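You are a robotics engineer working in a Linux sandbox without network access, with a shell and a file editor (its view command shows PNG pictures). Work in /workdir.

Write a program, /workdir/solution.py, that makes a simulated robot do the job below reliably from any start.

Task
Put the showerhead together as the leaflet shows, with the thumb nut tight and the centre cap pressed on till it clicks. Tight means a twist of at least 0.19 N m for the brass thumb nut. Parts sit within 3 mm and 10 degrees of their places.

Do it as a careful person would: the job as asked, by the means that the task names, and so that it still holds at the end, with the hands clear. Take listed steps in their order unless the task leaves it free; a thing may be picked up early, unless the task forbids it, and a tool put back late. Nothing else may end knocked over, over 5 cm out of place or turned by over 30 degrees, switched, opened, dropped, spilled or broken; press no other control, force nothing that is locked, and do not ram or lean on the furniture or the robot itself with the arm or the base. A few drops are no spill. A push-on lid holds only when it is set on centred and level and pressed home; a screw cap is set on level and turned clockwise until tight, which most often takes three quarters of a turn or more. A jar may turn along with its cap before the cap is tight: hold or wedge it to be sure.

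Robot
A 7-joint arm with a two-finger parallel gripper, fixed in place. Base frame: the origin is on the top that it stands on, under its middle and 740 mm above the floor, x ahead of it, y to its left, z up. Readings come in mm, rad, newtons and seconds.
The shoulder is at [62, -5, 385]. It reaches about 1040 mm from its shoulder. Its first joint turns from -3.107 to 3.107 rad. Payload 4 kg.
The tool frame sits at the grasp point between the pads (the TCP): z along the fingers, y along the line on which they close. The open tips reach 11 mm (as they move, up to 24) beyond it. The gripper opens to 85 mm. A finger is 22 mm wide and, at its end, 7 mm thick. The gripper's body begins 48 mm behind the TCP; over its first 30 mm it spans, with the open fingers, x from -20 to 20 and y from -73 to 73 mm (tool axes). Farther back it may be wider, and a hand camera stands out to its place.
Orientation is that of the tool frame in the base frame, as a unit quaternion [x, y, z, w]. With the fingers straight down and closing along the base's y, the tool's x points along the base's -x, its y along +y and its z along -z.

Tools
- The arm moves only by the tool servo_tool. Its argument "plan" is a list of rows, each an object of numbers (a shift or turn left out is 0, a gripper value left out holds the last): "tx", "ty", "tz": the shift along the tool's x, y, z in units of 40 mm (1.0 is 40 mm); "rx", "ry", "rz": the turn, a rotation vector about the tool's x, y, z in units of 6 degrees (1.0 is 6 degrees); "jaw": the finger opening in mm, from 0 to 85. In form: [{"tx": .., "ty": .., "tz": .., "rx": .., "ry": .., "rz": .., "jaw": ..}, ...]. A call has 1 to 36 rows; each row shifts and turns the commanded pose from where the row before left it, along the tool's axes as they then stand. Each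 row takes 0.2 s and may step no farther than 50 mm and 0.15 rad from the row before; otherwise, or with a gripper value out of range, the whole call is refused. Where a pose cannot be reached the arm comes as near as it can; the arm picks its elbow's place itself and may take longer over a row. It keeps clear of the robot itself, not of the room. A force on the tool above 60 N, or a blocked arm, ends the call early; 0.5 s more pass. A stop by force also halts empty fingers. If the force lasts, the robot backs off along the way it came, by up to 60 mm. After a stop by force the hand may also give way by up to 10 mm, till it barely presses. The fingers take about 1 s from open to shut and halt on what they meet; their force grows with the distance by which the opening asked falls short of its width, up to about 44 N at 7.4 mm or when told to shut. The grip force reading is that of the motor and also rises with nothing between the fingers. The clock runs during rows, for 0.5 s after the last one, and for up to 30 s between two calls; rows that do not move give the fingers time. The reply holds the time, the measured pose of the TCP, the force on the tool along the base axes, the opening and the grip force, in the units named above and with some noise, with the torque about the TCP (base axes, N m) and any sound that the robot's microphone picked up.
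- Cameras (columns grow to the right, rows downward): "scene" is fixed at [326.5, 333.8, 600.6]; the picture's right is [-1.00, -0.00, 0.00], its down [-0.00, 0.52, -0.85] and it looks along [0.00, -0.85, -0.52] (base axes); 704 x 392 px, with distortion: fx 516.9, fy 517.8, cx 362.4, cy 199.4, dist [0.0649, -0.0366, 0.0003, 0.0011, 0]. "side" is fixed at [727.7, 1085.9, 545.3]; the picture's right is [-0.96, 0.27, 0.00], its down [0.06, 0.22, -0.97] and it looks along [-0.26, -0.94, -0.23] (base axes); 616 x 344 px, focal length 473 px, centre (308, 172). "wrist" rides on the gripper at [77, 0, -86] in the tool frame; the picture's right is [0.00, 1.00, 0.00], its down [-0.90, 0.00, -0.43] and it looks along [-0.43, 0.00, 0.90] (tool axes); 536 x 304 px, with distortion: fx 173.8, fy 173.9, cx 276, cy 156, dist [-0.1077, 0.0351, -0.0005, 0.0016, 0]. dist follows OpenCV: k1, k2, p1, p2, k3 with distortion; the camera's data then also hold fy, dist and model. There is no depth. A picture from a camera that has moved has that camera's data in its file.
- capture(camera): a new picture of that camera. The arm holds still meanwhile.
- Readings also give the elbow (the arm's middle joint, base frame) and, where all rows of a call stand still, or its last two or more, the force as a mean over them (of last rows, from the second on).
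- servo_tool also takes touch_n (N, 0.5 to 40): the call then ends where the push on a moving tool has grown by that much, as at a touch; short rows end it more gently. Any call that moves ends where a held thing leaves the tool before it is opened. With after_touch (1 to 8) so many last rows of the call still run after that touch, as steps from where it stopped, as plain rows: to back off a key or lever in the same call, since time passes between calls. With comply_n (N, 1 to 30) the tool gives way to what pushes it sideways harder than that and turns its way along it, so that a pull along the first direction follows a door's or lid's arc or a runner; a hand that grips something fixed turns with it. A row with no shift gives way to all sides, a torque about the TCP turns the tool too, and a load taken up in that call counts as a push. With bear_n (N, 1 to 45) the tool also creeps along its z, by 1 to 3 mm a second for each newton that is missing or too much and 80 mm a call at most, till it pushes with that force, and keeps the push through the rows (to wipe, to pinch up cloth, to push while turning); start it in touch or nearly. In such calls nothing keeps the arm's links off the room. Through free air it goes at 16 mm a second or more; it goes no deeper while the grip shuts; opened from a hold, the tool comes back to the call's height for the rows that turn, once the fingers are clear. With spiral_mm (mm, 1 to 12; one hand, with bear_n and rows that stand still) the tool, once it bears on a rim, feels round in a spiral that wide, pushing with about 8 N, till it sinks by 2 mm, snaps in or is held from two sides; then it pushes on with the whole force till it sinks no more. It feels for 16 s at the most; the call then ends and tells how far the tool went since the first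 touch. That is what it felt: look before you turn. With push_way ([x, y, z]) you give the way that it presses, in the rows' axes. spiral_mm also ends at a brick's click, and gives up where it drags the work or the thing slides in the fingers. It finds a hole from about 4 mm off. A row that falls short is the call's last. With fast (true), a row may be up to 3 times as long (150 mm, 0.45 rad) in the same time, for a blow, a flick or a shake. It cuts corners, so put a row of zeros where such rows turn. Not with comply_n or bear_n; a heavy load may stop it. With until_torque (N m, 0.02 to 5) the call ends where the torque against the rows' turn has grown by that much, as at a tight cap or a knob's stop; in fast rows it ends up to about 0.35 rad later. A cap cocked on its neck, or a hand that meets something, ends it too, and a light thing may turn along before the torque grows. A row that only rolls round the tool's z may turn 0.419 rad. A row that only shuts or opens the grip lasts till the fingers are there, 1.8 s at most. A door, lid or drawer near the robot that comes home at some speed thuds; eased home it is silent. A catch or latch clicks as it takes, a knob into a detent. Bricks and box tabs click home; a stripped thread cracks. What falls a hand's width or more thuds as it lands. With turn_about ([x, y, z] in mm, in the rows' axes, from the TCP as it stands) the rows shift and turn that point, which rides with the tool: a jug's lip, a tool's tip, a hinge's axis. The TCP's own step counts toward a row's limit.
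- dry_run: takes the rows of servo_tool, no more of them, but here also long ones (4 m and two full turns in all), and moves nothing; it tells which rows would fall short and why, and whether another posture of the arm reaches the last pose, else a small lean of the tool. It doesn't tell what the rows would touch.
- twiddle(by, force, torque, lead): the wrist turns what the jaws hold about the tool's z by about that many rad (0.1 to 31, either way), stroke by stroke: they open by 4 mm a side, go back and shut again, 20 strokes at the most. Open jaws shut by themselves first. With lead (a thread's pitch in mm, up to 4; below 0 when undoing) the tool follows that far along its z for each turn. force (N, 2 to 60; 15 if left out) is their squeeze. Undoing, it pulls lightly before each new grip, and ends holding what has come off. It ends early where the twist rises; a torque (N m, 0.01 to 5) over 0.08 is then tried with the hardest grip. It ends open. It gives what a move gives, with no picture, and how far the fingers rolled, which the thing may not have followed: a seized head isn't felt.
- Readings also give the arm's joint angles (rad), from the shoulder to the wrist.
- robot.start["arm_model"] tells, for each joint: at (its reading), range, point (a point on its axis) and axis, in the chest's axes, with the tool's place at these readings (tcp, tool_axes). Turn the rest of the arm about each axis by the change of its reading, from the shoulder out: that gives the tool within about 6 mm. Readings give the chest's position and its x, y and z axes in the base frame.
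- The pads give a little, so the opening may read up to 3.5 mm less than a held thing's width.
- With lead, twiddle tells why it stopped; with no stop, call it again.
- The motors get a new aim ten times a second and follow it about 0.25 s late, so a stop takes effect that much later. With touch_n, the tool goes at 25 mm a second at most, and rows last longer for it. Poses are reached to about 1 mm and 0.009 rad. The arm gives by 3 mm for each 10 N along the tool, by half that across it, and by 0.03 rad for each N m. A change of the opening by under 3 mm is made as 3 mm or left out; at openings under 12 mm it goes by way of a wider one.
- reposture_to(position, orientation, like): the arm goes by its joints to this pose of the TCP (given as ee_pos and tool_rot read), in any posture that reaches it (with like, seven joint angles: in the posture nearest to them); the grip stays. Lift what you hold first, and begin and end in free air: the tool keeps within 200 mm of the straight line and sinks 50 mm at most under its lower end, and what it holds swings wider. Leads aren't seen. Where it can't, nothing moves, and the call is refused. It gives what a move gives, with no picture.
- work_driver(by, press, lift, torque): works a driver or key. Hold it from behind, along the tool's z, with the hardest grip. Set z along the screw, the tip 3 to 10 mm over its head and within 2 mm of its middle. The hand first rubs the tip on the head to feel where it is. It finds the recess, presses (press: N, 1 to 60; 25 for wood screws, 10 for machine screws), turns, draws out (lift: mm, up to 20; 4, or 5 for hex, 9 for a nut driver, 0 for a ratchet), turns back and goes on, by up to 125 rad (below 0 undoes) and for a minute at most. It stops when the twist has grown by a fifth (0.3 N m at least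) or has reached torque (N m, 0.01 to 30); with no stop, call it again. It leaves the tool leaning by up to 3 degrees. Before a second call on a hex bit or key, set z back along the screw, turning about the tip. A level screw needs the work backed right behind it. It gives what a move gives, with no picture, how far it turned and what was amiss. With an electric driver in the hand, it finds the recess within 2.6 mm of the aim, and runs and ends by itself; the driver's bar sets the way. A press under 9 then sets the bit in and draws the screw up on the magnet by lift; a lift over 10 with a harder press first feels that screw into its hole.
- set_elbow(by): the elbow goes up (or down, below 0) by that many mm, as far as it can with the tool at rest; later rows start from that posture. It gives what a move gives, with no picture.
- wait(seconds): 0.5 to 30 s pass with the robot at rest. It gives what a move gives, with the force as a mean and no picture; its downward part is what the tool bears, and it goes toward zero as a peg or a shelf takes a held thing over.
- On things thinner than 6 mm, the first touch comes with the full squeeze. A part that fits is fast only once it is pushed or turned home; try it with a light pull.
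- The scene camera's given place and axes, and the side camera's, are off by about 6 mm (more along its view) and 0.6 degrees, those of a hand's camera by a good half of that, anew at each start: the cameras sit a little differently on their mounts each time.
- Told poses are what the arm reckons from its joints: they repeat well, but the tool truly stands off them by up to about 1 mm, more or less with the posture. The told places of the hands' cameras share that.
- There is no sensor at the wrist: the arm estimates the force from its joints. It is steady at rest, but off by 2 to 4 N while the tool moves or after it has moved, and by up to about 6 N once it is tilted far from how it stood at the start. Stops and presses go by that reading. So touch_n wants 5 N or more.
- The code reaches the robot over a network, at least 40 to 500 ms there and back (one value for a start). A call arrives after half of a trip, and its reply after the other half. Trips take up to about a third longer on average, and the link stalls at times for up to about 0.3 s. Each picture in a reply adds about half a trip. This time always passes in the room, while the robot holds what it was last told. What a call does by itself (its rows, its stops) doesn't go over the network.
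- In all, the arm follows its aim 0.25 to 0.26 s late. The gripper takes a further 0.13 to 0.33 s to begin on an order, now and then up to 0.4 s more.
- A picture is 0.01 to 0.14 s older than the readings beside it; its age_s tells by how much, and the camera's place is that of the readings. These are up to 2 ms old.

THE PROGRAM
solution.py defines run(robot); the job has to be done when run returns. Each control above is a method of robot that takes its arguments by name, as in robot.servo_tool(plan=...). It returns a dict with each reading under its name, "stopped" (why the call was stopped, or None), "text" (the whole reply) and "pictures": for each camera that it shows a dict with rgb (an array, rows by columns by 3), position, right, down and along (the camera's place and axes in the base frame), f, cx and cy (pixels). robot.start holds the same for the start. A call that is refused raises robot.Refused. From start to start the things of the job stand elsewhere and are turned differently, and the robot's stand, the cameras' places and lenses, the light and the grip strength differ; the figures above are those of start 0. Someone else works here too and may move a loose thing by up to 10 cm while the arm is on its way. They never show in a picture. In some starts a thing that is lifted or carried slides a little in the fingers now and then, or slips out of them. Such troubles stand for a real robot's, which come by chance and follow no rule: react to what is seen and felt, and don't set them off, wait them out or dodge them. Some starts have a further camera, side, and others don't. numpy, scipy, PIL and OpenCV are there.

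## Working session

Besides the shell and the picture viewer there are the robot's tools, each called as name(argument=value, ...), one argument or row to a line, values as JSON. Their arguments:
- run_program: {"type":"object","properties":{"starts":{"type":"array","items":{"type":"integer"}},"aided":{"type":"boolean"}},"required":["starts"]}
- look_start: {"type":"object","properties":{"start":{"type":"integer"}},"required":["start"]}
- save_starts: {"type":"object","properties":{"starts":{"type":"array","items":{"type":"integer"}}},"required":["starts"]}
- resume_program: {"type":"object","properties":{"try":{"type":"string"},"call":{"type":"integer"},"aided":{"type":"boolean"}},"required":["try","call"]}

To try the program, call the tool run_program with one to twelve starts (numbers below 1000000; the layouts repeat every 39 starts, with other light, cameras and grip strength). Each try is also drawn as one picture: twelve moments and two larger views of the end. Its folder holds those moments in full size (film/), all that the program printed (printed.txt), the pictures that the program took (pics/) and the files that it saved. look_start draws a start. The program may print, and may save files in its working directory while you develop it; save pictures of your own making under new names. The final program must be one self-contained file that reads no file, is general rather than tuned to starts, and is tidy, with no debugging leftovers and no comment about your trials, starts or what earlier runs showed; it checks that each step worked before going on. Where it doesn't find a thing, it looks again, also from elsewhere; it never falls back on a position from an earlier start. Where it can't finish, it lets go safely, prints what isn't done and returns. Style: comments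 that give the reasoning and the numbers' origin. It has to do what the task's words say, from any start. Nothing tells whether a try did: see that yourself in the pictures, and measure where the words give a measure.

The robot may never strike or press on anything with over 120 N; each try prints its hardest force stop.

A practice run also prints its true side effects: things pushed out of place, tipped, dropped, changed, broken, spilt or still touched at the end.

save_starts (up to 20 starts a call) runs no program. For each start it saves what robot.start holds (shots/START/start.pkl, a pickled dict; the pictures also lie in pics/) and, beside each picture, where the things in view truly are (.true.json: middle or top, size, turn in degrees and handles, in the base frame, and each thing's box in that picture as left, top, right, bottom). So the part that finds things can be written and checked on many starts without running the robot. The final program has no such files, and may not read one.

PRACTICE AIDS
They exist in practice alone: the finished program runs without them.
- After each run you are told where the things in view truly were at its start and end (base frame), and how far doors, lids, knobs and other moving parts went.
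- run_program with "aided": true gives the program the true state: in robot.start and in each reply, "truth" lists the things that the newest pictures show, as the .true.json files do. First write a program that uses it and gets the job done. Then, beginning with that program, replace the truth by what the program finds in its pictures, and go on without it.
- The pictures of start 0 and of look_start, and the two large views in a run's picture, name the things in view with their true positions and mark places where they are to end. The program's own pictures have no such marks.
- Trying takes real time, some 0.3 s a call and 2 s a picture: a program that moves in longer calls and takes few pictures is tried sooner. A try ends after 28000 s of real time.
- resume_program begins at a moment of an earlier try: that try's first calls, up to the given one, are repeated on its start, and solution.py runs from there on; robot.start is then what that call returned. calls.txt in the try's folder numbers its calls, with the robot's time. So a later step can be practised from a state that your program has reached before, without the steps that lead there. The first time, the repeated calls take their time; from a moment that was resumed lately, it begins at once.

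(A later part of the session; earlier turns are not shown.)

```bash
cd /workdir && cat src/p3_fit.py src/p3b_models.py src/p4_arm.py
```

```text
# An outline in a thing's own frame: points, the way along it, the way out of the thing, and a mix of red, green and
# blue that is higher inside than outside (None: any change of colour will do).
Outline = namedtuple("Outline", "points along outward mix")
LIGHT = np.array([1.0, 1.0, 1.0]) / 3
YELLOW = np.array([0.5, 0.5, -1.0])


def circle(centre, radius, mix, count=48, hole=False):
    angles = (np.arange(count) + 0.5) * 2 * math.pi / count
    out = np.stack([np.cos(angles), np.sin(angles), np.zeros(count)], -1)
    return Outline(np.asarray(centre, float) + radius * out, np.cross(UP, out), -out if hole else out, mix)


def line(start, end, outward, mix, count):
    start, end = np.asarray(start, float), np.asarray(end, float)
    along = (end - start) / np.linalg.norm(end - start)
    return Outline(np.linspace(start, end, count), np.tile(along, (count, 1)), np.tile(outward, (count, 1)), mix)


def only(outline, keep):
    return Outline(outline.points[keep], outline.along[keep], outline.outward[keep], outline.mix)


def flanks(radius, low, high, eye, mix, count):
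    """The two lines at which an upright cylinder on the axis is seen edge-on."""
    distance = math.hypot(eye[0], eye[1])
    if distance < 3 * radius:
        return []
    ways = [heading(math.atan2(eye[1], eye[0]) + side * math.acos(radius / distance)) for side in (-1, 1)]
    return [line(radius * way + low * UP, radius * way + high * UP, way, mix, count) for way in ways]


def find_edges(view, outline, origin, axes, reach):
    """Search across the outline, up to reach pixels each way, for the steepest drop of its colour mix.

    Returns which points have one, the pixel found and the direction across the outline."""
    points = origin + outline.points @ axes.T
    pixels = view.project(points)
    along = view.project(points + 0.2 * outline.along @ axes.T) - pixels
    across = along[:, ::-1] * [1, -1] / (np.linalg.norm(along, axis=1, keepdims=True) + 1e-9)
    out = view.project(points + 0.2 * outline.outward @ axes.T) - pixels
    across *= np.where((across * out).sum(1, keepdims=True) < 0, -1, 1)
    steps = np.arange(-reach - 2, reach + 2.01, 0.25)
    grid = pixels[:, None] + steps[None, :, None] * across[:, None]
    taps = np.arange(-8, 9) * 0.25
    slope = -taps * np.exp(-taps ** 2 / (2 * 0.7 ** 2))
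    drop = cv2.filter2D(view.sample(view.rgb, grid), -1, (slope / slope[:8].sum())[None])[:, 8:-8]
    drop = np.sqrt((drop ** 2).mean(-1)) if outline.mix is None else drop @ outline.mix
    peak = np.argmax(drop * (1 - 0.4 * (steps[8:-8] / reach) ** 2), axis=1)
    rows = np.arange(len(peak))
    # Climb from the weighted peak to the plain one, so that the weighting does not hold the outline back.
    for _ in range(3):
        near = np.clip(peak[:, None] + [-1, 0, 1], 0, drop.shape[1] - 1)
        peak = near[rows, np.argmax(drop[rows[:, None], near], axis=1)]
    inner = np.clip(peak, 1, drop.shape[1] - 2)
    before, top, after = (drop[rows, inner + k] for k in (-1, 0, 1))
    offset = steps[8 + inner] + 0.125 * (before - after) / np.minimum(before - 2 * top + after, -1e-6)
    found = pixels + offset[:, None] * across
    # 3 grey levels is above the grain of the cameras.
    good = (peak == inner) & (top > 3) & (top > 0.25 * np.percentile(top, 75))
    visible = view.shows(pixels - 2 * across) & view.shows(pixels + 2 * across)
    return visible, visible & good & view.shows(found), found, across


Fit = namedtuple("Fit", "values share error")


def fit_outlines(views, outlines_for, place, start, spread, reaches):
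    """Move a model until its outlines lie on the edges in the views.

    place(values) gives the model's origin and axes; outlines_for(eye) gives its outlines as seen from there.
    spread says how far each value may stray from its start. Returns the values, the share of the outlines' visible
    points that lie within 0.7 pixels of an edge, and their typical miss in pixels."""
    start, spread = np.array(start, float), np.array(spread, float)
    values, share, error = start.copy(), 0.0, 9.0
    for reach in reaches:
        origin, axes = place(values)
        matches, visible_count = [], 0
        for view in views:
            parts = []
            for outline in outlines_for((view.position - origin) @ axes):
                if len(outline.points):
                    visible, good, found, across = find_edges(view, outline, origin, axes, reach)
                    visible_count += visible.sum()
                    parts.append((outline.points[good], found[good], across[good]))
            if parts:
                matches.append((view, *map(np.vstack, zip(*parts))))
        count = sum(len(match[1]) for match in matches)
        if count < 8:
            return Fit(values, 0.0, 9.0)

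        def misses(scaled):
            origin, axes = place(start + scaled * spread)
            return np.concatenate([((view.project(origin + points @ axes.T) - found) * across).sum(1)
                                   for view, points, found, across in matches] + [0.3 * scaled])

        solution = least_squares(misses, (values - start) / spread, loss="cauchy", f_scale=max(0.3, reach / 5),
                                 max_nfev=25)
        values = start + solution.x * spread
        place(values)
        miss = np.abs(solution.fun[:count])
        share, error = float((miss < 0.7).sum() / visible_count), float(np.median(miss))
    return Fit(values, share, error)


# The body in its own frame (origin on the table under the post, x along the handle), from a fit to many pictures.
SOCKET = np.array([15.7, 0.0, 39.0])
POST_TOP = 88.0


def in_body(points, stack=42.0):
    """Which points lie in head, post, handle, clamp or cradle, or in the parts stacked on the head to that height."""
    x, y, z = points[..., 0], np.abs(points[..., 1]), points[..., 2]
    r = np.hypot(x, y)
    return (((r < 37) & (z < 38)) | ((r < 28) & (z < stack)) | ((r < 8.2) & (z < 54)) | ((r < 7) & (z < 74))
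            | ((r < 4.5) & (z < 90)) | ((x > 20) & (x < 235) & (y < 15) & (z < 38))
            | ((x > 125) & (x < 165) & (y < 23) & (z < 42)) | ((np.abs(x - 73) < 117) & (y < 39.5) & (z < 6)))


def stack_under(part):
    """How high the parts are stacked on the head when it is this part's turn."""
    return float(np.clip(part.seat, SOCKET[2], NUT.seat))


def behind_body(points, eye):
    rays = points[:, None] + np.linspace(0.02, 0.7, 70)[None, :, None] * (eye - points[:, None])
    return in_body(rays).any(1)


def off_body(points):
    """How far points are, seen from above, from the cradle and from the handle's end that juts out beyond it."""
    x, y = points[..., 0], np.abs(points[..., 1])
    return np.minimum(np.maximum(np.abs(x - 73) - 117.5, y - 39.7), np.maximum(np.abs(x - 200) - 45, y - 15))


def cradle_outlines(eye):
    """The cradle's plate, 235 x 79.4 x 6 mm. Where the eye sees a side of it, the outline is that side's foot."""
    outlines = []
    for start, end, out, count in (((-42, 39.7), (187, 39.7), (0, 1), 50), ((-42, -39.7), (187, -39.7), (0, -1), 50),
                                   ((-44.7, -37), (-44.7, 37), (-1, 0), 20), ((190.4, -37), (190.4, 37), (1, 0), 14)):
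        z = 0.0 if (eye[:2] - start) @ out > 0 else 6.1
        outlines.append(line((*start, z), (*end, z), (*out, 0), -LIGHT, count))
    return [only(outline, ~behind_body(outline.points, eye)) for outline in outlines]


def body_outlines(eye):
    """The cradle, its four screws, the limiter's socket and the post."""
    rounds = [circle((x, y, 9.6), 3.9, LIGHT, 12) for x in (-36, 180) for y in (-30.9, 30.9)]
    rounds.append(circle(SOCKET, 6.6, -LIGHT, 32))
    outlines = [only(outline, ~behind_body(outline.points, eye)) for outline in rounds]
    tip, distance = circle((0, 0, POST_TOP), 3.0, YELLOW, 24), math.hypot(eye[0], eye[1])
    outlines.append(only(tip, (tip.outward[:, :2] @ eye[:2] < -0.3 * distance) & (distance > 30)))
    return outlines + flanks(7.8, 42, 50, eye, YELLOW, 8) + cradle_outlines(eye)


def upright(values):
    return np.array([values[0], values[1], 0.0]), turn(UP * values[2])


# For each colour, the mix that sets it off best from table, rack and cradle.
MIXES = {"green": np.array([-1.0, 1.0, 0.0]), "orange": np.array([1.0, -1.0, 0.0]), "brass": YELLOW,
         "blue": np.array([-1.0, 0.0, 1.0]), "white": np.array([-0.4, 0.0, 1.0]), "black": -LIGHT,
         "chrome": np.array([-0.5, 0.0, 1.0])}
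BORES = {LIMITER: 1.75, CHAMBER: 6.4, NUT: 4.0}
HOLLOWS = {CHAMBER: (22.5, 27.2), CAP: (2.0, 8.5)}


def wall(radius, height, eye, mix, hole=False):
    """Where a round wall ends in the picture: at its top rim where the wall is hidden, else at its foot."""
    top, foot = (circle((0, 0, z), radius, mix, int(24 + 2 * radius), hole) for z in (height, 0))
    faces_eye = ((eye - top.points) * top.outward).sum(1) > 0
    return [only(top, ~faces_eye), only(foot, faces_eye)]


def silhouette(part, eye):
    mix = MIXES[part.colour]
    outlines = wall(part.radius, part.height, eye, mix)
    if part.height > 6:
        outlines += flanks(part.radius, 2, part.height - 2, eye, mix, int(part.height / 3))
    return outlines + (wall(25.0, part.height, eye, mix, hole=True) if part is SEAL else [])


def sharp_outlines(part, eye):
    """The edges that shadows and reflections shift least. The plate mirrors light and dark things alike, and the sides
    of the dull-coloured parts fade into their own shadows, so that only their top rims and bores can be trusted."""
    if part in (SEAL, ROTOR, MAT):
        return silhouette(part, eye)
    if part is PLATE:
        return wall(part.radius, part.height, eye, None)
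    outlines = [circle((0, 0, part.height), part.radius, None, int(24 + 2 * part.radius))]
    return outlines + ([circle((0, 0, part.height), BORES[part], LIGHT, 24, hole=True)] if part in BORES else [])


def fit_part(view, part, foot, spread=(5, 5, 0.01)):
    """The middle of a level part's foot: roughly by its colour, unless glare spoils that, then by its sharp edges."""
    def place(values):
        return values, np.eye(3)

    rough = fit_outlines([view], lambda eye: silhouette(part, eye), place, foot, spread, (5, 3)).values
    return max((fit_outlines([view], lambda eye: sharp_outlines(part, eye), place, start, spread, (2.5, 1.5))
                for start in (rough, foot)), key=lambda fit: fit.share - fit.error)


def lying_outlines(part, eye):
    """A part on its side, seen from above: its flanks, and the upper arcs of its two ends."""
    mix, outlines = MIXES[part.colour], []
    for z, way in ((0.0, -UP), (part.height, UP)):
        end = circle((0, 0, z), part.radius, mix)
        upper = end.outward[:, :2] @ eye[:2] > 0.6 * np.linalg.norm(eye[:2])
        outlines.append(only(end._replace(outward=np.tile(way, (len(upper), 1))), upper))
    return outlines + flanks(part.radius, 1.5, part.height - 1.5, eye, mix, int(part.height / 2))


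def fit_lying(view, part, point):
    """Middle (x, y) and heading of the axis of a part on its side; the moments of its colour give the first guess."""
    def place(values):
        axes = turn(UP * values[2]) @ turn([0.0, math.pi / 2, 0.0])
        return at_height(values, part.radius) - part.height / 2 * axes[:, 2], axes

    plan = Plan(view, point, part.radius + 12, part.radius, 1.0)
    middle, way, _ = blob_of(plan, plan.of(part.colour))
    start = [*middle[:2], way if part is LIMITER else way + math.pi / 2]
    return fit_outlines([view], lambda eye: lying_outlines(part, eye), place, start, [5, 5, 0.3], (4, 3, 2))


def quarter_heading(view, part, foot):
    """Heading (mod 90 degrees) of the mat's four nozzle groups or the plate's four windows, and how clear it is.

    They face the flats of the square hole. Their heading is the phase of the fourth harmonic on a ring."""
    angles = np.radians(np.arange(0, 360, 2.0))
    ways = np.stack([np.cos(angles), np.sin(angles), 0 * angles], -1)
    radii, z = (np.arange(17.0, 25.1), 7.0) if part is MAT else (np.arange(18.0, 23.1), 3.0)
    pixels = view.project(foot + radii[:, None, None] * ways + z * UP)
    values = view.sample(view.rgb, pixels) @ (-LIGHT if part is MAT else -MIXES["chrome"])
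    seen = view.shows(pixels).all(0)
    if seen.sum() < 60:
        return 0.0, 0.0
    waves = [f(k * angles[seen]) for k in (4, 1) for f in (np.cos, np.sin)] + [np.ones(seen.sum())]
    profile = values.mean(0)[seen]
    weights = np.linalg.lstsq(np.array(waves).T, profile, rcond=None)[0]
    rest = profile - np.array(waves[2:]).T @ weights[2:]
    return math.atan2(weights[1], weights[0]) / 4, math.hypot(*weights[:2]) / (math.sqrt(2) * rest.std() + 1e-6)


def upside_down(view, part, foot):
    """Chamber and cap are cups: with the open side up, they are darker inside than on the rim. The mat then shows no
    nozzles. The other parts look the same both ways."""
    if part not in HOLLOWS:
        return part is MAT and quarter_heading(view, part, foot)[1] < 0.6
    inside, rim = (view.sample(view.rgb, view.project(circle(foot + part.height * UP, radius, LIGHT).points)).mean()
                   for radius in HOLLOWS[part])
    return inside < 0.8 * rim


def lie_of(view, part, point, rests):
    """The middle of a part seen from straight above, and the way that its top points: None if it lies askew, and
    either way along its axis if it lies on its side. A level part has its foot at one of the given heights."""
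    plan = Plan(view, point, part.radius + 12, 0.0, 1.5)
    on_rack = plan.of("oak").mean() - 0.15
    fit = max((fit_part(view, part, at_height(point, z), (10, 10, 0.01)) for z in rests),
              key=lambda fit: fit.share - fit.error + on_rack * (fit.values[2] > 5))
    if part.rest and on_rack > 0 and fit.values[2] < 5:
        return at_height(point, part.height / 2), None
    # Much of the plate's rim may mirror the wood around it.
    if fit.share > (0.45 if part is PLATE else 0.6):
        if upside_down(view, part, fit.values):
            # The mat then stands on its nozzles, which are 5 mm long.
            return fit.values + (part.height / 2 + 5 * (part is MAT)) * UP, -UP
        return fit.values + part.height / 2 * UP, UP
    fit = fit_lying(view, part, point)
    if fit.share > 0.7:
        return at_height(fit.values, part.radius), heading(fit.values[2])
    return at_height(point, part.height / 2), None


def rail_within(view, point):
    """A point on the strongest line that shows within the seal, such as a rail of the rack, and that line's heading."""
    plan = Plan(view, point, 19, SEAL.rest, 1.0)
    dy, dx = np.gradient(View.sample(view.rgb, plan.pixels).mean(-1))
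    slopes = (dx + 1j * dy) ** 2 * (np.linalg.norm((plan.points - point)[..., :2], axis=-1) < 19)
    return at_height(blob_of(plan, np.abs(slopes))[0], 0.0), np.angle(-slopes.sum()) / 2


def novelty(before, after, middle):
    """A map, and on it how surely something has appeared between two pictures from the same pose. The rise of 15 grey
    levels keeps the grain of dark places down; shadows and shifts by a pixel stay under the threshold."""
    plans = [Plan(view, middle, 290, 25.0, 1.5) for view in (before, after)]
    old, new = (np.log(View.sample(cv2.GaussianBlur(plan.view.rgb, (0, 0), 0.7), plan.pixels) + 15) for plan in plans)
    seen = plans[0].seen * plans[1].seen > 0.99
    new -= np.median((new - old)[seen], axis=0)
    change = np.maximum(new - cv2.dilate(old, np.ones((3, 3))), cv2.erode(old, np.ones((3, 3))) - new).max(-1)
    return plans[1], ramp(change, 0.12, 0.24) * seen


def blob_of(plan, image):
    """Middle of a blob on a map, heading of its long axis, and how much longer than wide it is (0 to 1)."""
    blob = cv2.moments(np.float32(image) + 1e-9)
    middle = plan.points[0, 0] + plan.cell * np.array([blob["m10"], blob["m01"], 0.0]) / blob["m00"]
    stretch = complex(blob["mu20"] - blob["mu02"], 2 * blob["mu11"]) / (blob["mu20"] + blob["mu02"])
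    return middle, math.atan2(stretch.imag, stretch.real) / 2, abs(stretch)


# A hand pose: the TCP, the heading of the camera's side of the hand, and how far the fingers lean towards it.
# The lean turns about the line on which the fingers close, so the pads stay upright and a held part level.
Pose = namedtuple("Pose", "point yaw lean")
SHOULDER = np.array([60.0, 0.0, 385.0])
STILL = [{"tx": 0.0}]
# TCP heights. At HIGH the hand clears everything on the table (the leaflet is 265 mm tall), at LOW the showerhead.
HIGH, LOW = 310.0, 150.0
# The wrist camera's told place and axes (right, down, along) in the tool's frame.
CAMERA = np.array([77.0, 0.0, -86.0])
CAMERA_AXES = np.array([[0.0, 1.0, 0.0], [-0.9024, 0.0, -0.4311], [-0.4311, 0.0, 0.9024]]).T


def tool_axes(yaw, lean):
    return turn(UP * yaw) @ np.diag([1.0, -1.0, -1.0]) @ turn([0.0, lean, 0.0])


def azimuth(point):
    return math.atan2(point[1] - ARM_AXIS[1], point[0] - ARM_AXIS[0])


def raised(pose, by):
    return pose._replace(point=pose.point + by * UP)


def wrist_of(pose):
    return pose.point - 310 * (math.sin(pose.lean) * heading(pose.yaw) - math.cos(pose.lean) * UP)


def wrist_turn(pose):
    """About what the last joint reads at this pose: 0 with the camera on the far side of the hand."""
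    return wrap(pose.yaw - azimuth(wrist_of(pose)))


def reachable(pose):
    """The wrist can be 243 to 735 mm from the shoulder and turn 175 degrees each way; near those ends it is clumsy.
    So it is when stretched straight, as by a hand that leans far outwards."""
    if pose.lean > rad(45) and math.cos(pose.yaw - azimuth(pose.point)) > 0.5:
        return False
    return 275 < np.linalg.norm(wrist_of(pose) - SHOULDER) < 718 and abs(wrist_turn(pose)) < rad(140)


def above(pose, z):
    """The pose at height z. Where the arm is too short for that, it is drawn in towards the shoulder."""
    pose = pose._replace(point=at_height(pose.point, z))
    while z > LOW and np.linalg.norm(wrist_of(pose) - SHOULDER) > 725:
        pose = pose._replace(point=pose.point - 5 * heading(azimuth(pose.point)))
    return pose


class Arm:
    """Moves the hand between poses and keeps track of the commanded pose, the aim, from which all rows count.

    The TCP's readings and the wrist camera's told place differ by a steady shift of about a millimetre, which is more
    than the play of the parts on the post. That skew is averaged over the pictures and added to the readings."""

    def __init__(self, robot):
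        self.robot = robot
        self.mount, self.skew, self.reports, self.tints = np.zeros(6), np.zeros(3), "", defaultdict(list)
        self.read(robot.start)
        self.take_aim()

    def read(self, reply):
        self.reply, self.joints = reply, reply["joint angles"]
        self.point = np.array(reply["ee_pos"], float) + self.skew
        self.axes = Rotation.from_quat(reply["tool_rot"]).as_matrix()
        self.opening = float(reply["gripper_width"])
        self.reports += reply["text"]

    def reported(self, *words):
        """Whether a reply since the last grip has told of one of these."""
        return any(word in self.reports for word in words)

    def take_aim(self):
        """After a stop the arm is commanded to be where it stands."""
        yaw = math.atan2(self.axes[0, 1], -self.axes[1, 1])
        self.aim, self.aim_axes = Pose(self.point, yaw, math.asin(self.axes[:, 2] @ heading(yaw))), self.axes

    def shift_aim(self, by):
        self.aim = self.aim._replace(point=self.aim.point + by)

    def route(self, goal, step):
        """Poses in a straight line to the goal. The yaw goes the way round that keeps the last joint off its ends."""
        start = self.aim
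        swing = wrap(azimuth(wrist_of(goal)) - azimuth(wrist_of(start)))
        spin = wrap(goal.yaw - start.yaw)
        if abs(spin - swing) > rad(20):
            spin = wrap(self.joints[6] + spin - swing) - self.joints[6] + swing
        angle = math.hypot(spin, goal.lean - start.lean)
        count = max(1, math.ceil(max(np.linalg.norm(goal.point - start.point) / step, angle / 0.13)))
        return [Pose(start.point + share * (goal.point - start.point), start.yaw + share * spin,
                     start.lean + share * (goal.lean - start.lean)) for share in np.arange(1, count + 1) / count]

    def rows(self, goal, step):
        rows, point, axes = [], self.aim.point, self.aim_axes
        for pose in self.route(goal, step):
            next_axes = tool_axes(pose.yaw, pose.lean)
            shift = axes.T @ (pose.point - point) / 40
            twist = Rotation.from_matrix(axes.T @ next_axes).as_rotvec() / rad(6)
            rows.append(dict(zip(("tx", "ty", "tz", "rx", "ry", "rz"), map(float, [*shift, *twist]))))
            point, axes = pose.point, next_axes
        return rows

    def servo(self, rows, **options):
        """Run the rows; True if they ran to their end."""
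        for first in range(0, len(rows), 36):
            self.read(self.robot.servo_tool(plan=rows[first:first + 36], **options))
            if self.reply["stopped"]:
                self.take_aim()
                return False
        return True

    def go(self, goal, step=40.0, jaw=None, **options):
        rows = self.rows(goal, step)
        if jaw is not None:
            rows[0]["jaw"] = float(jaw)
        if not self.servo(rows, **options):
            return False
        self.aim, self.aim_axes = goal, tool_axes(goal.yaw, goal.lean)
        return True

    def move(self, goal, step=40.0, jaw=None):
        """A move through free air. Where it ends tells where the aim truly is: a small miss is half due to chance, a
        large one means that the aim was lost track of, and the move is made again. Where it cannot be finished, the arm
        goes back, so as not to be left at the end of a joint."""
        start = self.aim
        for _ in range(3):
            if not self.go(goal, step, jaw):
                raise Miss(f"the arm was stopped ({self.reply['stopped']})")
            askew = Rotation.from_matrix(self.axes.T @ self.aim_axes).magnitude()
            if np.linalg.norm(self.point - goal.point) < 2.5 and askew < 0.02:
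                self.shift_aim((self.point - goal.point) / 2)
                return
            self.servo(STILL * 2)
            self.take_aim()
        self.go(start, step)
        self.take_aim()
        raise Miss("the arm does not reach its pose")

    def rise(self, z):
        if self.aim.point[2] < z - 5:
            self.move(above(self.aim, z), step=30)

    def travel(self, goal, z, jaw=None, step=40.0):
        """Up to height z if lower, across to above the goal, and to the goal."""
        self.rise(z)
        if goal.point[2] < z - 5:
            self.move(above(goal, z), step, jaw)
        self.move(goal, step, jaw)

    def sink(self, goal, push=8.0, step=4.0):
        """Down to a pose below the hand (True), or until the push has grown by so many newtons (False)."""
        start = self.aim
        if self.go(goal, step, touch_n=push):
            return True
        if "touch" in self.reply["stopped"] or "as was asked" in self.reply["stopped"]:
            # A touch leaves the aim on its line, which is known better than the readings of a hand that is held up.
            share = np.clip((start.point[2] - self.point[2]) / (start.point[2] - goal.point[2]), 0, 1)
            self.aim = goal._replace(point=start.point + share * (goal.point - start.point))
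            self.aim_axes = tool_axes(goal.yaw, goal.lean)
        return False

    def roll(self, angle, step=0.4, **options):
        """Turn about the tool's axis, clockwise from above."""
        count = max(1, math.ceil(abs(angle) / step - 1e-6))
        if not self.servo([{"rz": angle / count / rad(6)}] * count, **options):
            return False
        self.aim = self.aim._replace(yaw=self.aim.yaw - angle)
        self.aim_axes = self.aim_axes @ turn(UP * angle)
        return True

    def set_jaw(self, opening):
        self.servo([{"jaw": float(opening)}] + STILL * 2)

    def unfold(self):
        """Bent over backwards, or with its upper arm twisted, the arm runs into the ends of its joints. It is then put
        in the plain posture, with the elbow up, at a height where even a dip of 50 mm clears the leaflet."""
        if self.joints[1] > 0 and 0.9 < abs(self.joints[2]) < 1.4:
            with suppress(self.robot.Refused):
                self.read(self.robot.set_elbow(by=200.0))
            self.take_aim()
        if self.joints[1] < 0 or abs(self.joints[2]) > 1.4:
            self.rise(360.0)
            yaw = azimuth(self.point)
            with suppress(self.robot.Refused):
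                self.read(self.robot.reposture_to(
                    position=(ARM_AXIS + 450 * heading(yaw) + 360 * UP).tolist(),
                    orientation=Rotation.from_matrix(tool_axes(yaw, 0.0)).as_quat().tolist(),
                    like=[yaw, 0.4, 0.0, 1.55, 0.0, 1.2, 0.0]))
            self.take_aim()

    def look(self, camera="wrist"):
        return self.view_of(self.robot.capture(camera=camera)["pictures"][camera], camera)

    def view_of(self, picture, camera):
        view, tints = View(picture), self.tints[camera]
        if camera == "wrist":
            axes = view.told_axes @ CAMERA_AXES.T
            view.tool = (view.told_position - axes @ CAMERA, axes)
            view.remount(self.mount)
            view.mask_hand(self.opening)
            change = (view.tool[0] - self.point) / (len(tints) + 1)
            self.skew, self.point = self.skew + change, self.point + change
            self.shift_aim(change)
            view.pose = self.aim
        # A camera keeps its colour cast, and a close picture may show little of the table.
        tints.append(table_tint(view))
        view.tint = np.median(tints, axis=0) if len(tints) > 2 else tints[-1]
        view.classes = colour_classes(view)
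        return view
```

```bash
cd /workdir && cat src/p5_plan.py
```

```text
LEANS = np.radians([0, 4, -4, 8, -8, 12, -12, 16, -16, 20, -20, 24, -24, 28, 32, 36, 40])
YAWS = np.radians(np.arange(0, 360, 5))
# A quarter turn apart: at these leans the camera, and the box opposite to it, stay some 15 mm above the table.
TIPPING = (rad(-38), rad(52))
# The mat does not stand on its edge: it is turned 8 degrees further, so that it falls over onto its back.
FLIPPING = (rad(52), rad(-46))
# Where the tips cannot reach below the mat, they ride over its rim. It is then taken by its nozzles, which squash.
NOZZLES = MAT._replace(radius=22.0, depth=5.4)

# A part in the hand: its foot in the tool's frame, the hand's lean that keeps it level, the opening read, and how the
# part's square hole stands to the hand's yaw.
Hold = namedtuple("Hold", "part foot lean width quarter")


def hand_points(pose, opening):
    """Points on the outside of finger tips, links, camera, the box opposite to it and the wrist."""
    half, tip = opening / 2, tip_reach(opening)
    points = np.vstack([box_corners((-13, 0, 13), (-half - 10, -half - 4, half + 4, half + 10), (tip - 3, tip - 14)),
                        box_corners((-16, 0, 16), (-half - 20, half + 20), (tip - 24,)),
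                        box_corners((-22, 0, 22), (-half - 34, half + 34), (tip - 45,)),
                        box_corners((60, 80, 100), (-22, 0, 22), (-66,)),
                        box_corners((-60,), (-25, 0, 25), (-60,)),
                        box_corners((-40, 40), (-40, 40), (-130, -220, -310))])
    return pose.point + points @ tool_axes(pose.yaw, pose.lean).T


class Room:
    """A map of the table, from all pictures so far.

    Where none has shown ground over a wide area, something tall may stand: the leaflet, or a wall behind the
    table. Where the newest shows bare table, a part can be set down."""
    CELL, HALF = 5.0, 1150.0

    def __init__(self):
        self.bare = self.ground = self.depths = self.points = None

    def add(self, view):
        plan = Plan(view, np.zeros(2), self.HALF, 0.0, self.CELL)
        if self.points is None:
            self.points, self.bare, self.ground = plan.points, np.zeros_like(plan.seen), np.zeros_like(plan.seen)
        # A slanting view is left out: there a camera's small turn on its mount shifts the map by centimetres.
        seen = (plan.seen > 0.99) & (view.position[2] > 0.45 * np.linalg.norm(plan.points - view.position, axis=-1))
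        self.bare[seen] = cv2.medianBlur(plan.of("table"), 3)[seen]
        ground = cv2.morphologyEx((plan.of("ground") > 0.8) * np.float32(seen), cv2.MORPH_OPEN, np.ones((7, 7)))
        self.ground = np.maximum(self.ground, ground)
        # The robot's own foot is no obstacle, since the arm keeps clear of it by itself.
        unknown = np.uint8((self.ground == 0) & (np.linalg.norm(self.points - ARM_AXIS, axis=-1) > 230))
        # Tall is what holds a circle of 160 mm, as the leaflet does and the cradle does not, and its corners.
        tall = unknown * (self.inside(self.inside(unknown) < 80) < 110)
        self.depths = self.inside(tall) - self.inside(1 - tall)

    def inside(self, region):
        return self.CELL * cv2.distanceTransform(np.uint8(region), cv2.DIST_L2, 5)

    def at(self, layer, points):
        cells = np.clip(np.round((points[..., :2] + self.HALF) / self.CELL).astype(int), 0, len(layer) - 1)
        return layer[cells[..., 1], cells[..., 0]]

    def depth(self, points):
        """How far points lie within the outline of something tall; below zero, how far from it."""
        return self.at(self.depths, points)

    def intrusion(self, pose, opening=85.0):
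        """How far the hand reaches into that outline, with a margin of 15 mm."""
        points = hand_points(pose, opening)
        return float(np.max(self.depth(points[points[:, 2] < 285]) + 15, initial=0.0))

    def lets_tip(self, part, place, yaw):
        """Whether the hand can lean both ways over a part at this place. Its camera then comes down 135 mm ahead."""
        poses = [Pose(at_height(place, 40.0), yaw, lean) for lean in TIPPING]
        x, y = np.meshgrid(np.arange(-150, 151, 5.0), np.arange(-part.radius - 35, part.radius + 36, 5.0))
        strip = np.stack([x, y, 0 * x], -1)[np.hypot(x, y) > part.radius + 20]
        return (all(reachable(pose) and not self.intrusion(pose, free_opening(part)) for pose in poses)
                and self.at(self.bare, place + strip @ turn(UP * yaw).T).min() > 0.3)

    def spare_place(self, hold, near):
        """A roomy place on bare table, 330 to 650 mm from the arm's axis, and a yaw at which the held part can be set
        down there: if possible, one at which it could then be tipped, even if it lies 10 degrees off."""
        score = np.minimum(self.inside(self.bare > 0.5), 100) - 0.1 * np.linalg.norm(self.points - near, axis=-1)
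        score -= 1000 * (np.abs(np.linalg.norm(self.points - ARM_AXIS, axis=-1) - 490) > 160)
        score, points = score[::6, ::6].ravel(), self.points[::6, ::6].reshape(-1, 3)
        options = [(points[k], azimuth(points[k]) + rad(side * degrees)) for k in np.argsort(-score)[:300]
                   if score[k] > score.max() - 90 for degrees in (85, 100, 70, 115, 130, 0) for side in (1, -1)]
        for offs in ((0, -10, 10), (0,), ()):
            for place, yaw in options:
                if (all(self.lets_tip(hold.part, place, yaw + rad(off)) for off in offs)
                        and all(reachable(carrying(hold, place + z * UP, yaw)) for z in (0, 120))):
                    return place, yaw
        return options[0]

    def lookouts(self, near):
        """Places within reach from which to search the table, well clear of any wall, nearest first."""
        reach = np.linalg.norm(self.points - ARM_AXIS, axis=-1)
        left, places = self.points[(self.depths < -130) & (reach > 300) & (reach < 720)], []
        while len(left):
            places.append(left[np.argmin(np.linalg.norm(left - near, axis=1))])
            left = left[np.linalg.norm(left - places[-1], axis=1) > 230]
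        return places


def viewpoints(target, z, slants):
    """For each yaw, the pose at height z from which the camera looks at the target as steeply as it can, with the line
    of sight between these two angles to the tool's axis. The picture ends at 16 degrees; the fingers begin at -35."""
    for yaw in azimuth(target) + np.radians([0, 30, -30, 60, -60, 90, -90, 120, -120]):
        for lean in LEANS:
            camera = tool_axes(yaw, lean) @ CAMERA
            sight = np.clip(0.0, lean + rad(slants[0]), lean + rad(slants[1]))
            ahead = camera @ heading(yaw) + (z + camera[2] - target[2]) * math.tan(sight)
            pose = Pose(at_height(target - ahead * heading(yaw), z), yaw, lean)
            if reachable(pose):
                yield pose
                break


def tips_at(point, yaw, lean, opening):
    """The pose that puts the point midway between the finger tips."""
    return Pose(point - tip_reach(opening) * tool_axes(yaw, lean)[:, 2], yaw, lean)


def grip_pose(part, foot, yaw, lean):
    """A leaning finger ends in a slanting edge, 22 mm long. Its low corner has to clear the table, so a part that lies
    there is taken nearer to that corner. The limiter is taken 3.5 mm further from it than the edge's middle, since its
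    socket is too near the post for a finger on that side."""
    slope, half = abs(math.tan(lean)), 11 * math.cos(lean)
    if part is LIMITER:
        lowest, span = part.depth, half + 3.5
    else:
        lowest = 0.8 - foot[2]
        span = float(np.clip((part.depth + 1 - lowest) / max(slope, 1e-6), 5.0, half))
    depth = max(part.depth, lowest + span * slope) + (half - span) * slope
    tips = foot + (half - span) * (1 if lean > 0 else -1) * heading(yaw) + depth * UP
    return tips_at(tips, yaw, lean, grip_width(part))


def grips(part, foot, yaws=YAWS):
    """For each yaw, the grip that leans least."""
    for yaw in yaws:
        for lean in LEANS:
            pose = grip_pose(part, foot, yaw, lean)
            if reachable(pose) and reachable(raised(pose, 60)):
                yield pose
                break


def tipping_grip(part, middle, yaw, leans, after):
    """The grip from which the hand can lean over and set the part down with its middle at the height after.

    At either lean, the low corner of the finger tips just clears the table."""
    ups = np.array([tool_axes(0.0, lean)[2, ::2] for lean in leans])
    x, z = np.linalg.solve(ups, np.array([middle[2], after]) - 0.8 - 11 * np.abs(ups[:, 0]))
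    return tips_at(middle - tool_axes(yaw, leans[0]) @ [x, 0.0, z], yaw, leans[0], 2 * part.radius)


def crowding(views, part, foot):
    """A function of the hand's pose at this part: how many of its low points may be inside something. A point is free
    if some view shows table, rack or the part itself behind it; below the rack's rails, table is the better."""
    rims = np.vstack([circle(foot + z * UP, part.radius + 2, LIGHT).points for z in (0.0, part.height)])
    outlines = [cv2.convexHull(np.round(view.project(rims)).astype(np.int32)) for view in views]
    grounds = [cv2.fillConvexPoly(view.classes["ground"].copy(), outline, 1.0) for view, outline in zip(views, outlines)]

    def crowded(pose):
        points = hand_points(pose, free_opening(part))
        points = points[points[:, 2] < 125]
        free = np.max([view.sample(ground, view.project(points)) for view, ground in zip(views, grounds)], axis=0)
        oak = views[-1].sample(views[-1].classes["oak"], views[-1].project(points))
        return float((1 - free + 0.5 * oak * (points[:, 2] < SEAL.rest)).sum())

    return crowded


def carrying(hold, foot, yaw):
    """The pose that brings the held part's foot to this point."""
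    return Pose(foot - tool_axes(yaw, hold.lean) @ hold.foot, yaw, hold.lean)


def grip_width(part):
    return part.jaw if part is SEAL else 2 * part.radius


def free_opening(part):
    """Opening at which the fingers pass the part. Within the seal they still straddle post and limiter."""
    return 24.0 if part is SEAL else 2 * part.radius + 13


def fallen(part):
    """How to grip a part that lies anyhow: as low as can be, and the mat gently, since it would jump on end."""
    return part if part is SEAL else part._replace(depth=1.0, jaw=51.0 if part is MAT else 0.0)
```

```bash
cd /workdir && sed -n 1,330p src/p6_job.py
```

```text
# Poses for measuring the camera's mount: turn from the azimuth (degrees) and distance back from the post (mm).
CALIBRATION = ((0, 60), (-90, 60), (-90, 0), (0, 0), (90, 0), (90, 60))
# Where a part that catches is tried next: mm along and across the hand's yaw, and degrees of twist. The play is about
# 0.7 mm and 5 degrees each way. The fingers centre a part across the hand, so it is mostly off along it.
HOPS = ((0, 0, 0), (1.2, 0, 0), (-1.2, 0, 0), (0, 0, 6), (0, 0, -6), (0, 1, 0), (0, -1, 0), (2.4, 0, 0), (-2.4, 0, 0),
        (1, 0, 6), (-1, 0, 6), (1, 0, -6), (-1, 0, -6), (3.6, 0, 0), (-3.6, 0, 0))
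# Height of the nut's foot where its thread begins, and of the TCP where the hand and what it holds clear the post.
THREAD_START, OVER_POST = 79.1, 130.0
# A part is home when its top is felt within this many mm of its place; the task allows 3.
HOME = 2.0
# Setting a fallen part right may take four attempts in which nothing else goes wrong.
ATTEMPTS = 16


class Job:
    def __init__(self, robot):
        self.arm, self.room = Arm(robot), Room()
        self.cameras = [name for name in robot.start["pictures"] if name != "wrist"]
        self.overviews = [self.arm.view_of(picture, name) for name, picture in robot.start["pictures"].items()]
        for view in self.overviews:
            self.room.add(view)
        self.origin, self.yaw, self.hold = None, None, None
        self.begin_part()

    def begin_part(self):
        """Of the part whose turn it is: whether it may no longer stand as it was laid out, where it was last seen,
        where its top is thought to point (zero: unknown), and the yaws at which it has been gripped."""
        self.astray, self.last_seen, self.top, self.tried = False, [], np.zeros(3), []

    def travel(self, goal, z, jaw=None, step=40.0):
        """By way of height z, or over everything where something tall may stand between here and there."""
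        arm, room = self.arm, self.room
        arm.rise(z)
        route = arm.route(above(goal, max(z, goal.point[2])), 20.0)
        intrusions = [room.intrusion(pose) for pose in [arm.aim, *route]]
        if max(intrusions) > max(intrusions[0], intrusions[-1]) + 30:
            z = HIGH
        arm.travel(goal, z, jaw, step)

    def on_body(self, points):
        """Points in the body's frame."""
        return (points - self.origin) @ turn(UP * self.yaw)

    # ---- Finding things

    def look_at(self, target, z, slants):
        """A picture from the viewpoint that keeps best clear of tall things, or from the next if the arm does not get
        there. The leaflet leans back, so that the hand may reach a little way into its outline."""
        poses = [(self.room.intrusion(pose), pose) for pose in viewpoints(target, z, slants)]
        poses = [(depth / 3 + abs(wrist_turn(pose)) / rad(30) + abs(pose.lean) / rad(4), pose)
                 for depth, pose in poses if depth < 45]
        for _, pose in sorted(poses, key=lambda option: option[0])[:5]:
            with suppress(Miss):
                self.travel(pose, z, jaw=85)
                view = self.arm.look()
                self.room.add(view)
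                return view
        return None

    def survey(self, target, slants=(-15, -15)):
        with suppress(Miss):
            self.arm.unfold()
        return self.look_at(target, HIGH, slants)

    def guesses(self, spot, first=()):
        """Places worth a look: where spot(view) points in the pictures at hand, then in new ones, then all over the
        table, with more pictures from the fixed cameras, for which the arm may have been in the way."""
        visited = list(first)

        def best_of(views):
            places = []
            for _, point, *_ in sorted((found for view in views for found in spot(view)), key=lambda found: -found[0]):
                new = all(np.linalg.norm((point - place)[:2]) > 70 for place in visited)
                if new and len(places) < 2 and self.room.depth(point) < 60:
                    places.append(point)
                    visited.append(point)
            return places

        yield from first
        yield from best_of(self.overviews)
        yield from best_of([self.arm.look(name) for name in self.cameras])
        for number, place in enumerate(self.room.lookouts(visited[0] if visited else self.arm.point)):
            yield place
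            if number % 3 == 0:
                yield from best_of([self.arm.look(name) for name in self.cameras])

    def find_body(self):
        """Find the body, and on its cradle measure how the wrist camera sits on its mount."""
        for guess in self.guesses(lambda view: spot_body(view, ARM_AXIS, 950)):
            view = self.survey(guess)
            for _, point, yaw in spot_body(view, guess, 400) if view else []:
                fit = fit_outlines([view], cradle_outlines, upright, [*point[:2], yaw], [30, 30, 0.2], [10, 6, 3, 2])
                if fit.share > 0.6 and self.room.depth(point) < 0 and self.calibrate(view, fit.values):
                    self.overviews.append(view)
                    return
        raise Trouble("the body was not found")

    def calibrate(self, first, values):
        """The cradle stands still while the hand turns over it, so a fit to all views also gives the camera's mount."""
        post, views = at_height(values, 0.0), [first]
        for degrees, back in CALIBRATION:
            yaw = azimuth(post) + rad(degrees)
            pose = Pose(at_height(post - back * heading(yaw), OVER_POST), yaw, 0.0)
            if self.room.intrusion(pose) < 45:
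                with suppress(Miss):
                    self.travel(pose, OVER_POST)
                    views.append(self.arm.look())

        def place(values):
            for view in views:
                view.remount(values[3:])
            return upright(values)

        fit = fit_outlines(views, body_outlines, place, [*values, *np.zeros(6)],
                           [10, 10, 0.1, 3, 3, 4, 0.006, 0.006, 0.006], [7, 5, 3, 2, 2])
        if fit.share < 0.7 or len(views) < 4:
            return False
        self.origin, self.yaw, self.arm.mount = at_height(fit.values, 0.0), fit.values[2], fit.values[3:]
        return True

    def spot(self, view, part, middle, half, depth=-5.0):
        """Body and leaflet share their colours with the parts, so what is spotted there does not count."""
        return [(score, point) for score, point in spot_part(view, part, middle, half, self.astray)
                if off_body(self.on_body(point)) > 0 and self.room.depth(point) < depth]

    def close_in(self, part, point):
        """A view from straight above what was spotted at this point, its score there, and its place."""
        for _ in range(3):
            view = self.look_at(point, LOW, (-20, 3))
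            found = self.spot(view, part, point, 150) if view else []
            if not found:
                break
            if np.linalg.norm((found[0][1] - point)[:2]) < 25:
                return view, *found[0]
            point = found[0][1]
        return None, 0.0, point

    def locate(self, part):
        """The part's middle, the way that its top points, and the views of it. It is measured from straight above,
        where neither its height nor the blur of its outline shifts it."""
        # A part that has not come with a second grip is lower than it looked.
        rests = {0.0, part.rest} if len(self.tried) < 2 else {0.0}
        for guess in self.guesses(lambda view: self.spot(view, part, ARM_AXIS, 950, math.inf), self.last_seen):
            high = self.survey(guess)
            for _, point in self.spot(high, part, guess, 290)[:2] if high else []:
                low, score, point = self.close_in(part, point)
                middle, top = lie_of(low, part, point, rests) if low else (None, None)
                if top is not None or (self.astray and score > (0.65 if part is PLATE else 0.45)):
                    self.last_seen = [middle]
                    self.overviews[len(self.cameras) + 2:] = [high]
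                    return middle, top, [high, low]
        if self.astray:
            raise Trouble(f"the {part.name} was not found")
        self.astray = True
        return self.locate(part)

    # ---- Taking a part

    def choose_grip(self, part, poses, crowded):
        """The grip that is least crowded, then least leaning, then easiest on the wrist, and unlike those tried."""
        options = [(crowded(pose) + self.room.intrusion(pose, free_opening(part)) / 5
                    + abs(pose.lean) / rad(4) + abs(wrist_turn(pose)) / rad(60)
                    + sum(8 * max(math.cos(2 * (pose.yaw - old)), 0) for old in self.tried), pose) for pose in poses]
        if not options:
            raise Trouble(f"the {part.name} is out of reach")
        return min(options, key=lambda option: option[0])[1]

    def approach(self, part, pose):
        self.tried.append(pose.yaw)
        self.travel(pose, LOW, jaw=free_opening(part))

    def fetch(self, part):
        """Find the part, see from close by that it is still there, and take it."""
        earlier = self.last_seen
        middle, top, views = self.locate(part)
        # Only a standing cup and the mat show which end is their top.
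        if top is not None and top @ self.top < -0.5 and not (part in (*HOLLOWS, MAT) and top[2]):
            top = -top
        if top is None or top[2] < 0.5:
            self.set_right(part, middle, top, views)
            raise Miss(f"the {part.name} had fallen over")
        foot = middle - part.height / 2 * UP
        shape, yaws = part, YAWS
        if part is MAT and foot[2] < 5:
            shape, yaws = NOZZLES, quarter_heading(views[-1], part, foot)[0] + YAWS[::9]
        pose = self.choose_grip(shape, grips(shape, foot, yaws), crowding(views, part, foot))
        self.approach(shape, raised(pose, 45))
        view = self.arm.look()
        fit = fit_part(view, part, foot)
        # What is found at the same place twice has not been moved, even if it looks odd from close by.
        twice = any(np.linalg.norm(middle - place) < 4 for place in earlier)
        if (fit.share < 0.4 or np.linalg.norm(fit.values - foot) > 4) and not twice:
            self.tried.pop()
            raise Miss(f"the {part.name} is no longer where it was")
        self.grip(shape, foot, pose)
        quarter = quarter_heading(view, part, foot)[0] if part in (MAT, PLATE) else 0.0
        self.hold = self.hold._replace(part=part, quarter=quarter - pose.yaw)

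    def grip(self, part, foot, pose, clear=30.0):
        """Take the part and lift it gently. One that is astray may rest on something; it is taken all the same, but then
        it is not known how it sits in the fingers."""
        arm = self.arm
        arm.move(raised(pose, clear), step=15)
        untouched, self.astray = not self.astray, True
        early = not arm.sink(pose, step=5) and arm.point[2] > pose.point[2] + 2
        if early and untouched:
            raise Miss(f"the fingers met something at the {part.name}")
        if early:
            arm.go(raised(arm.aim, 1.0 + tip_reach(grip_width(part)) - tip_reach(arm.opening)))
        elif abs(arm.point[2] - pose.point[2]) > 0.7:
            arm.go(raised(arm.aim, 0.7 * (pose.point[2] - arm.point[2])))
        arm.reports = ""
        arm.set_jaw(part.jaw)
        self.hold = Hold(part, (foot - arm.point) @ arm.axes * [1, 0, 1], pose.lean, arm.opening, 0.0)
        # Something that does not come with a pull of 25 N is not a loose part.
        lifted = raised(arm.aim, 15)
        if self.holding():
            arm.go(lifted, step=5, touch_n=25.0)
        if not self.holding() or arm.point[2] < lifted.point[2] - 4:
            self.release()
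            raise Miss(f"the {part.name} is not between the fingers")
        # The rubber parts squash, so that their width tells nothing.
        if early or part.name not in (SEAL.name, MAT.name) and abs(self.hold.width - 2 * part.radius) > 3.5:
            self.hold = self.hold._replace(lean=0.0)
            raise Miss(f"the {part.name} sits askew in the fingers")

    def holding(self):
        """Fingers that are spread inside the seal fold at any touch, so that their opening tells nothing. Otherwise
        what is much narrower or wider than the part is something else, such as a peg or rail of the rack."""
        arm, hold = self.arm, self.hold
        if hold is None or arm.reported("left the tool"):
            return False
        least = hold.width - 3 if hold.part in PARTS and hold.part is not MAT else 0.0
        most = 2 * math.hypot(hold.part.radius, hold.part.height / 2) + 3
        return hold.part is SEAL or max(least, 0.7 * hold.part.radius) < arm.opening < most

    def release(self):
        arm, part = self.arm, self.hold.part
        self.hold = None
        if part is SEAL:
            # Closing fingers reach further, so the hand first makes room for that.
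            arm.go(raised(arm.aim, 1.5))
            arm.set_jaw(free_opening(part) + 2)
        else:
            arm.set_jaw(min(max(arm.opening, 2 * part.radius) + 10, 85))
        arm.go(raised(arm.aim, 15), step=6)
        arm.rise(OVER_POST)

    def set_down(self, place, yaw, z):
        """Carry the held part at height z to a place, or as far as the arm gets, and lower it until it rests."""
        arm, pose, top = self.arm, carrying(self.hold, place, yaw), self.top @ self.arm.axes
        with suppress(Miss):
            self.travel(raised(pose, max(25.0, z - pose.point[2])), z, step=25)
        if self.holding():
            arm.sink(raised(arm.aim, pose.point[2] - 25 - arm.aim.point[2]), push=6.0)
        self.last_seen, self.top = [at_height(arm.point + arm.axes @ self.hold.foot, 0.0)], arm.axes @ top
        self.release()

    def put_down(self):
        """Set a part that is still in the hand down on bare table; one that is not is looked for below the hand."""
        if self.holding():
            self.set_down(*self.room.spare_place(self.hold, self.arm.point), OVER_POST + 10)
        elif self.hold:
            # Fingers that lose their part close on whatever comes next, such as the post.
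            self.last_seen, self.top = [at_height(self.arm.point, 0.0)], np.zeros(3)
            self.release()
        self.arm.rise(LOW)

    # ---- Rescuing a part that has fallen

    def set_right(self, part, middle, top, views):
        """Tip a fallen part's top up by a quarter turn. Where there is no room for that, or where the part lies askew,
        it is only taken up, to be set down on bare table."""
        arm, foot = self.arm, at_height(middle, 0.0)
        lying, self.top = top is not None and not top[2], np.zeros(3) if top is None else top
        ways = [math.atan2(top[1], top[0])] if lying else YAWS[::2]
        shape = fallen(part)._replace(height=2 * part.radius) if lying and part is not SEAL else fallen(part)
        after = part.height / 2 if lying else part.radius
        swings = ((math.pi, FLIPPING),) if part is MAT else ((0.0, TIPPING), (math.pi, TIPPING[::-1]))
        # The mat is so flat that it has to be held near a corner of the pads.
        tippings = [tipping_grip(part, middle, way + about, leans, 17.5 if part is MAT else after)
                    for way in ways for about, leans in swings
                    if top is not None and self.room.lets_tip(shape, foot, way + about)]
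        plain = grips(shape, foot, [ways[0], ways[0] + math.pi] if lying else YAWS)
        if part is SEAL:
            # The fingers have to go down astride a rail that the seal has fallen over.
            rail, way = rail_within(views[-1], foot)
            tippings, plain = [], grips(part, (foot + rail) / 2, way + YAWS[::18])
        pose = self.choose_grip(shape, tippings or plain, crowding(views, shape, foot))
        self.approach(shape, raised(pose._replace(lean=pose.lean / 2) if tippings else pose, 90))
        self.grip(shape, foot, pose, clear=shape.height + 13 if tippings else 60.0)
        if tippings:
            lean, held = sum(swings[0][1]) - pose.lean, self.hold.foot + middle[2] * arm.axes[2]
            self.hold = self.hold._replace(lean=lean, foot=held - after * tool_axes(0.0, lean)[2])
            self.set_down(foot, pose.yaw, 0.0)
            arm.move(arm.aim._replace(lean=0.0))

    def newcomer(self, part, before):
        """What has appeared on the body or against it since that picture, which may lie any way and mirror anything:
        about where its foot is, the heading of its long axis and its stretch, or None."""
        self.travel(before.pose, HIGH, jaw=85)
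        after = self.arm.look()
        plan, change = novelty(before, after, self.origin)
        size = math.hypot(part.radius, part.height / 2) + 2
        # The place that the part was taken from has changed too, but shows only rack or table.
        change *= 1 - plan.of("ground" if part.rest else "table")
        close = off_body(self.on_body(plan.points)) < part.radius
        if part.rest:
            close &= plan.ring(plan.of("oak"), 0, size + 10) < 0.15
        # Seen edge-on, the plate covers least: some 200 square mm.
        found = plan.peaks(plan.ring(change, 0, size) * math.pi * size ** 2 * close, 3 * part.radius + 30, size, most=1)
        if not found:
            return None
        point = found[0][1]
        for _ in range(3):
            point, way, stretch = blob_of(plan, change * (np.linalg.norm(plan.points - point, axis=-1) < size + 6))
        if part is SEAL:
            # The head mirrors the seal, which shifts the middle of what has changed, but not the ring itself.
            for _, point, _ in plan.peaks(plan.ring(change, 23, 30) * close, 0.7, size, most=1):
                stretch = 0.0
        floor = stack_under(part) if np.linalg.norm((point - self.origin)[:2]) < 30 else 0.0
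        sight = point - after.position
        return at_height(point + sight * (floor + part.height / 2 + 10 - point[2]) / sight[2], floor), way, stretch

    def seems_home(self, part, before):
        """Whether a part that has left the hand may have fallen into its place."""
        found = before and self.newcomer(part, before)
        return bool(found) and np.linalg.norm((found[0] - self.seat_of(part))[:2]) < 6
```

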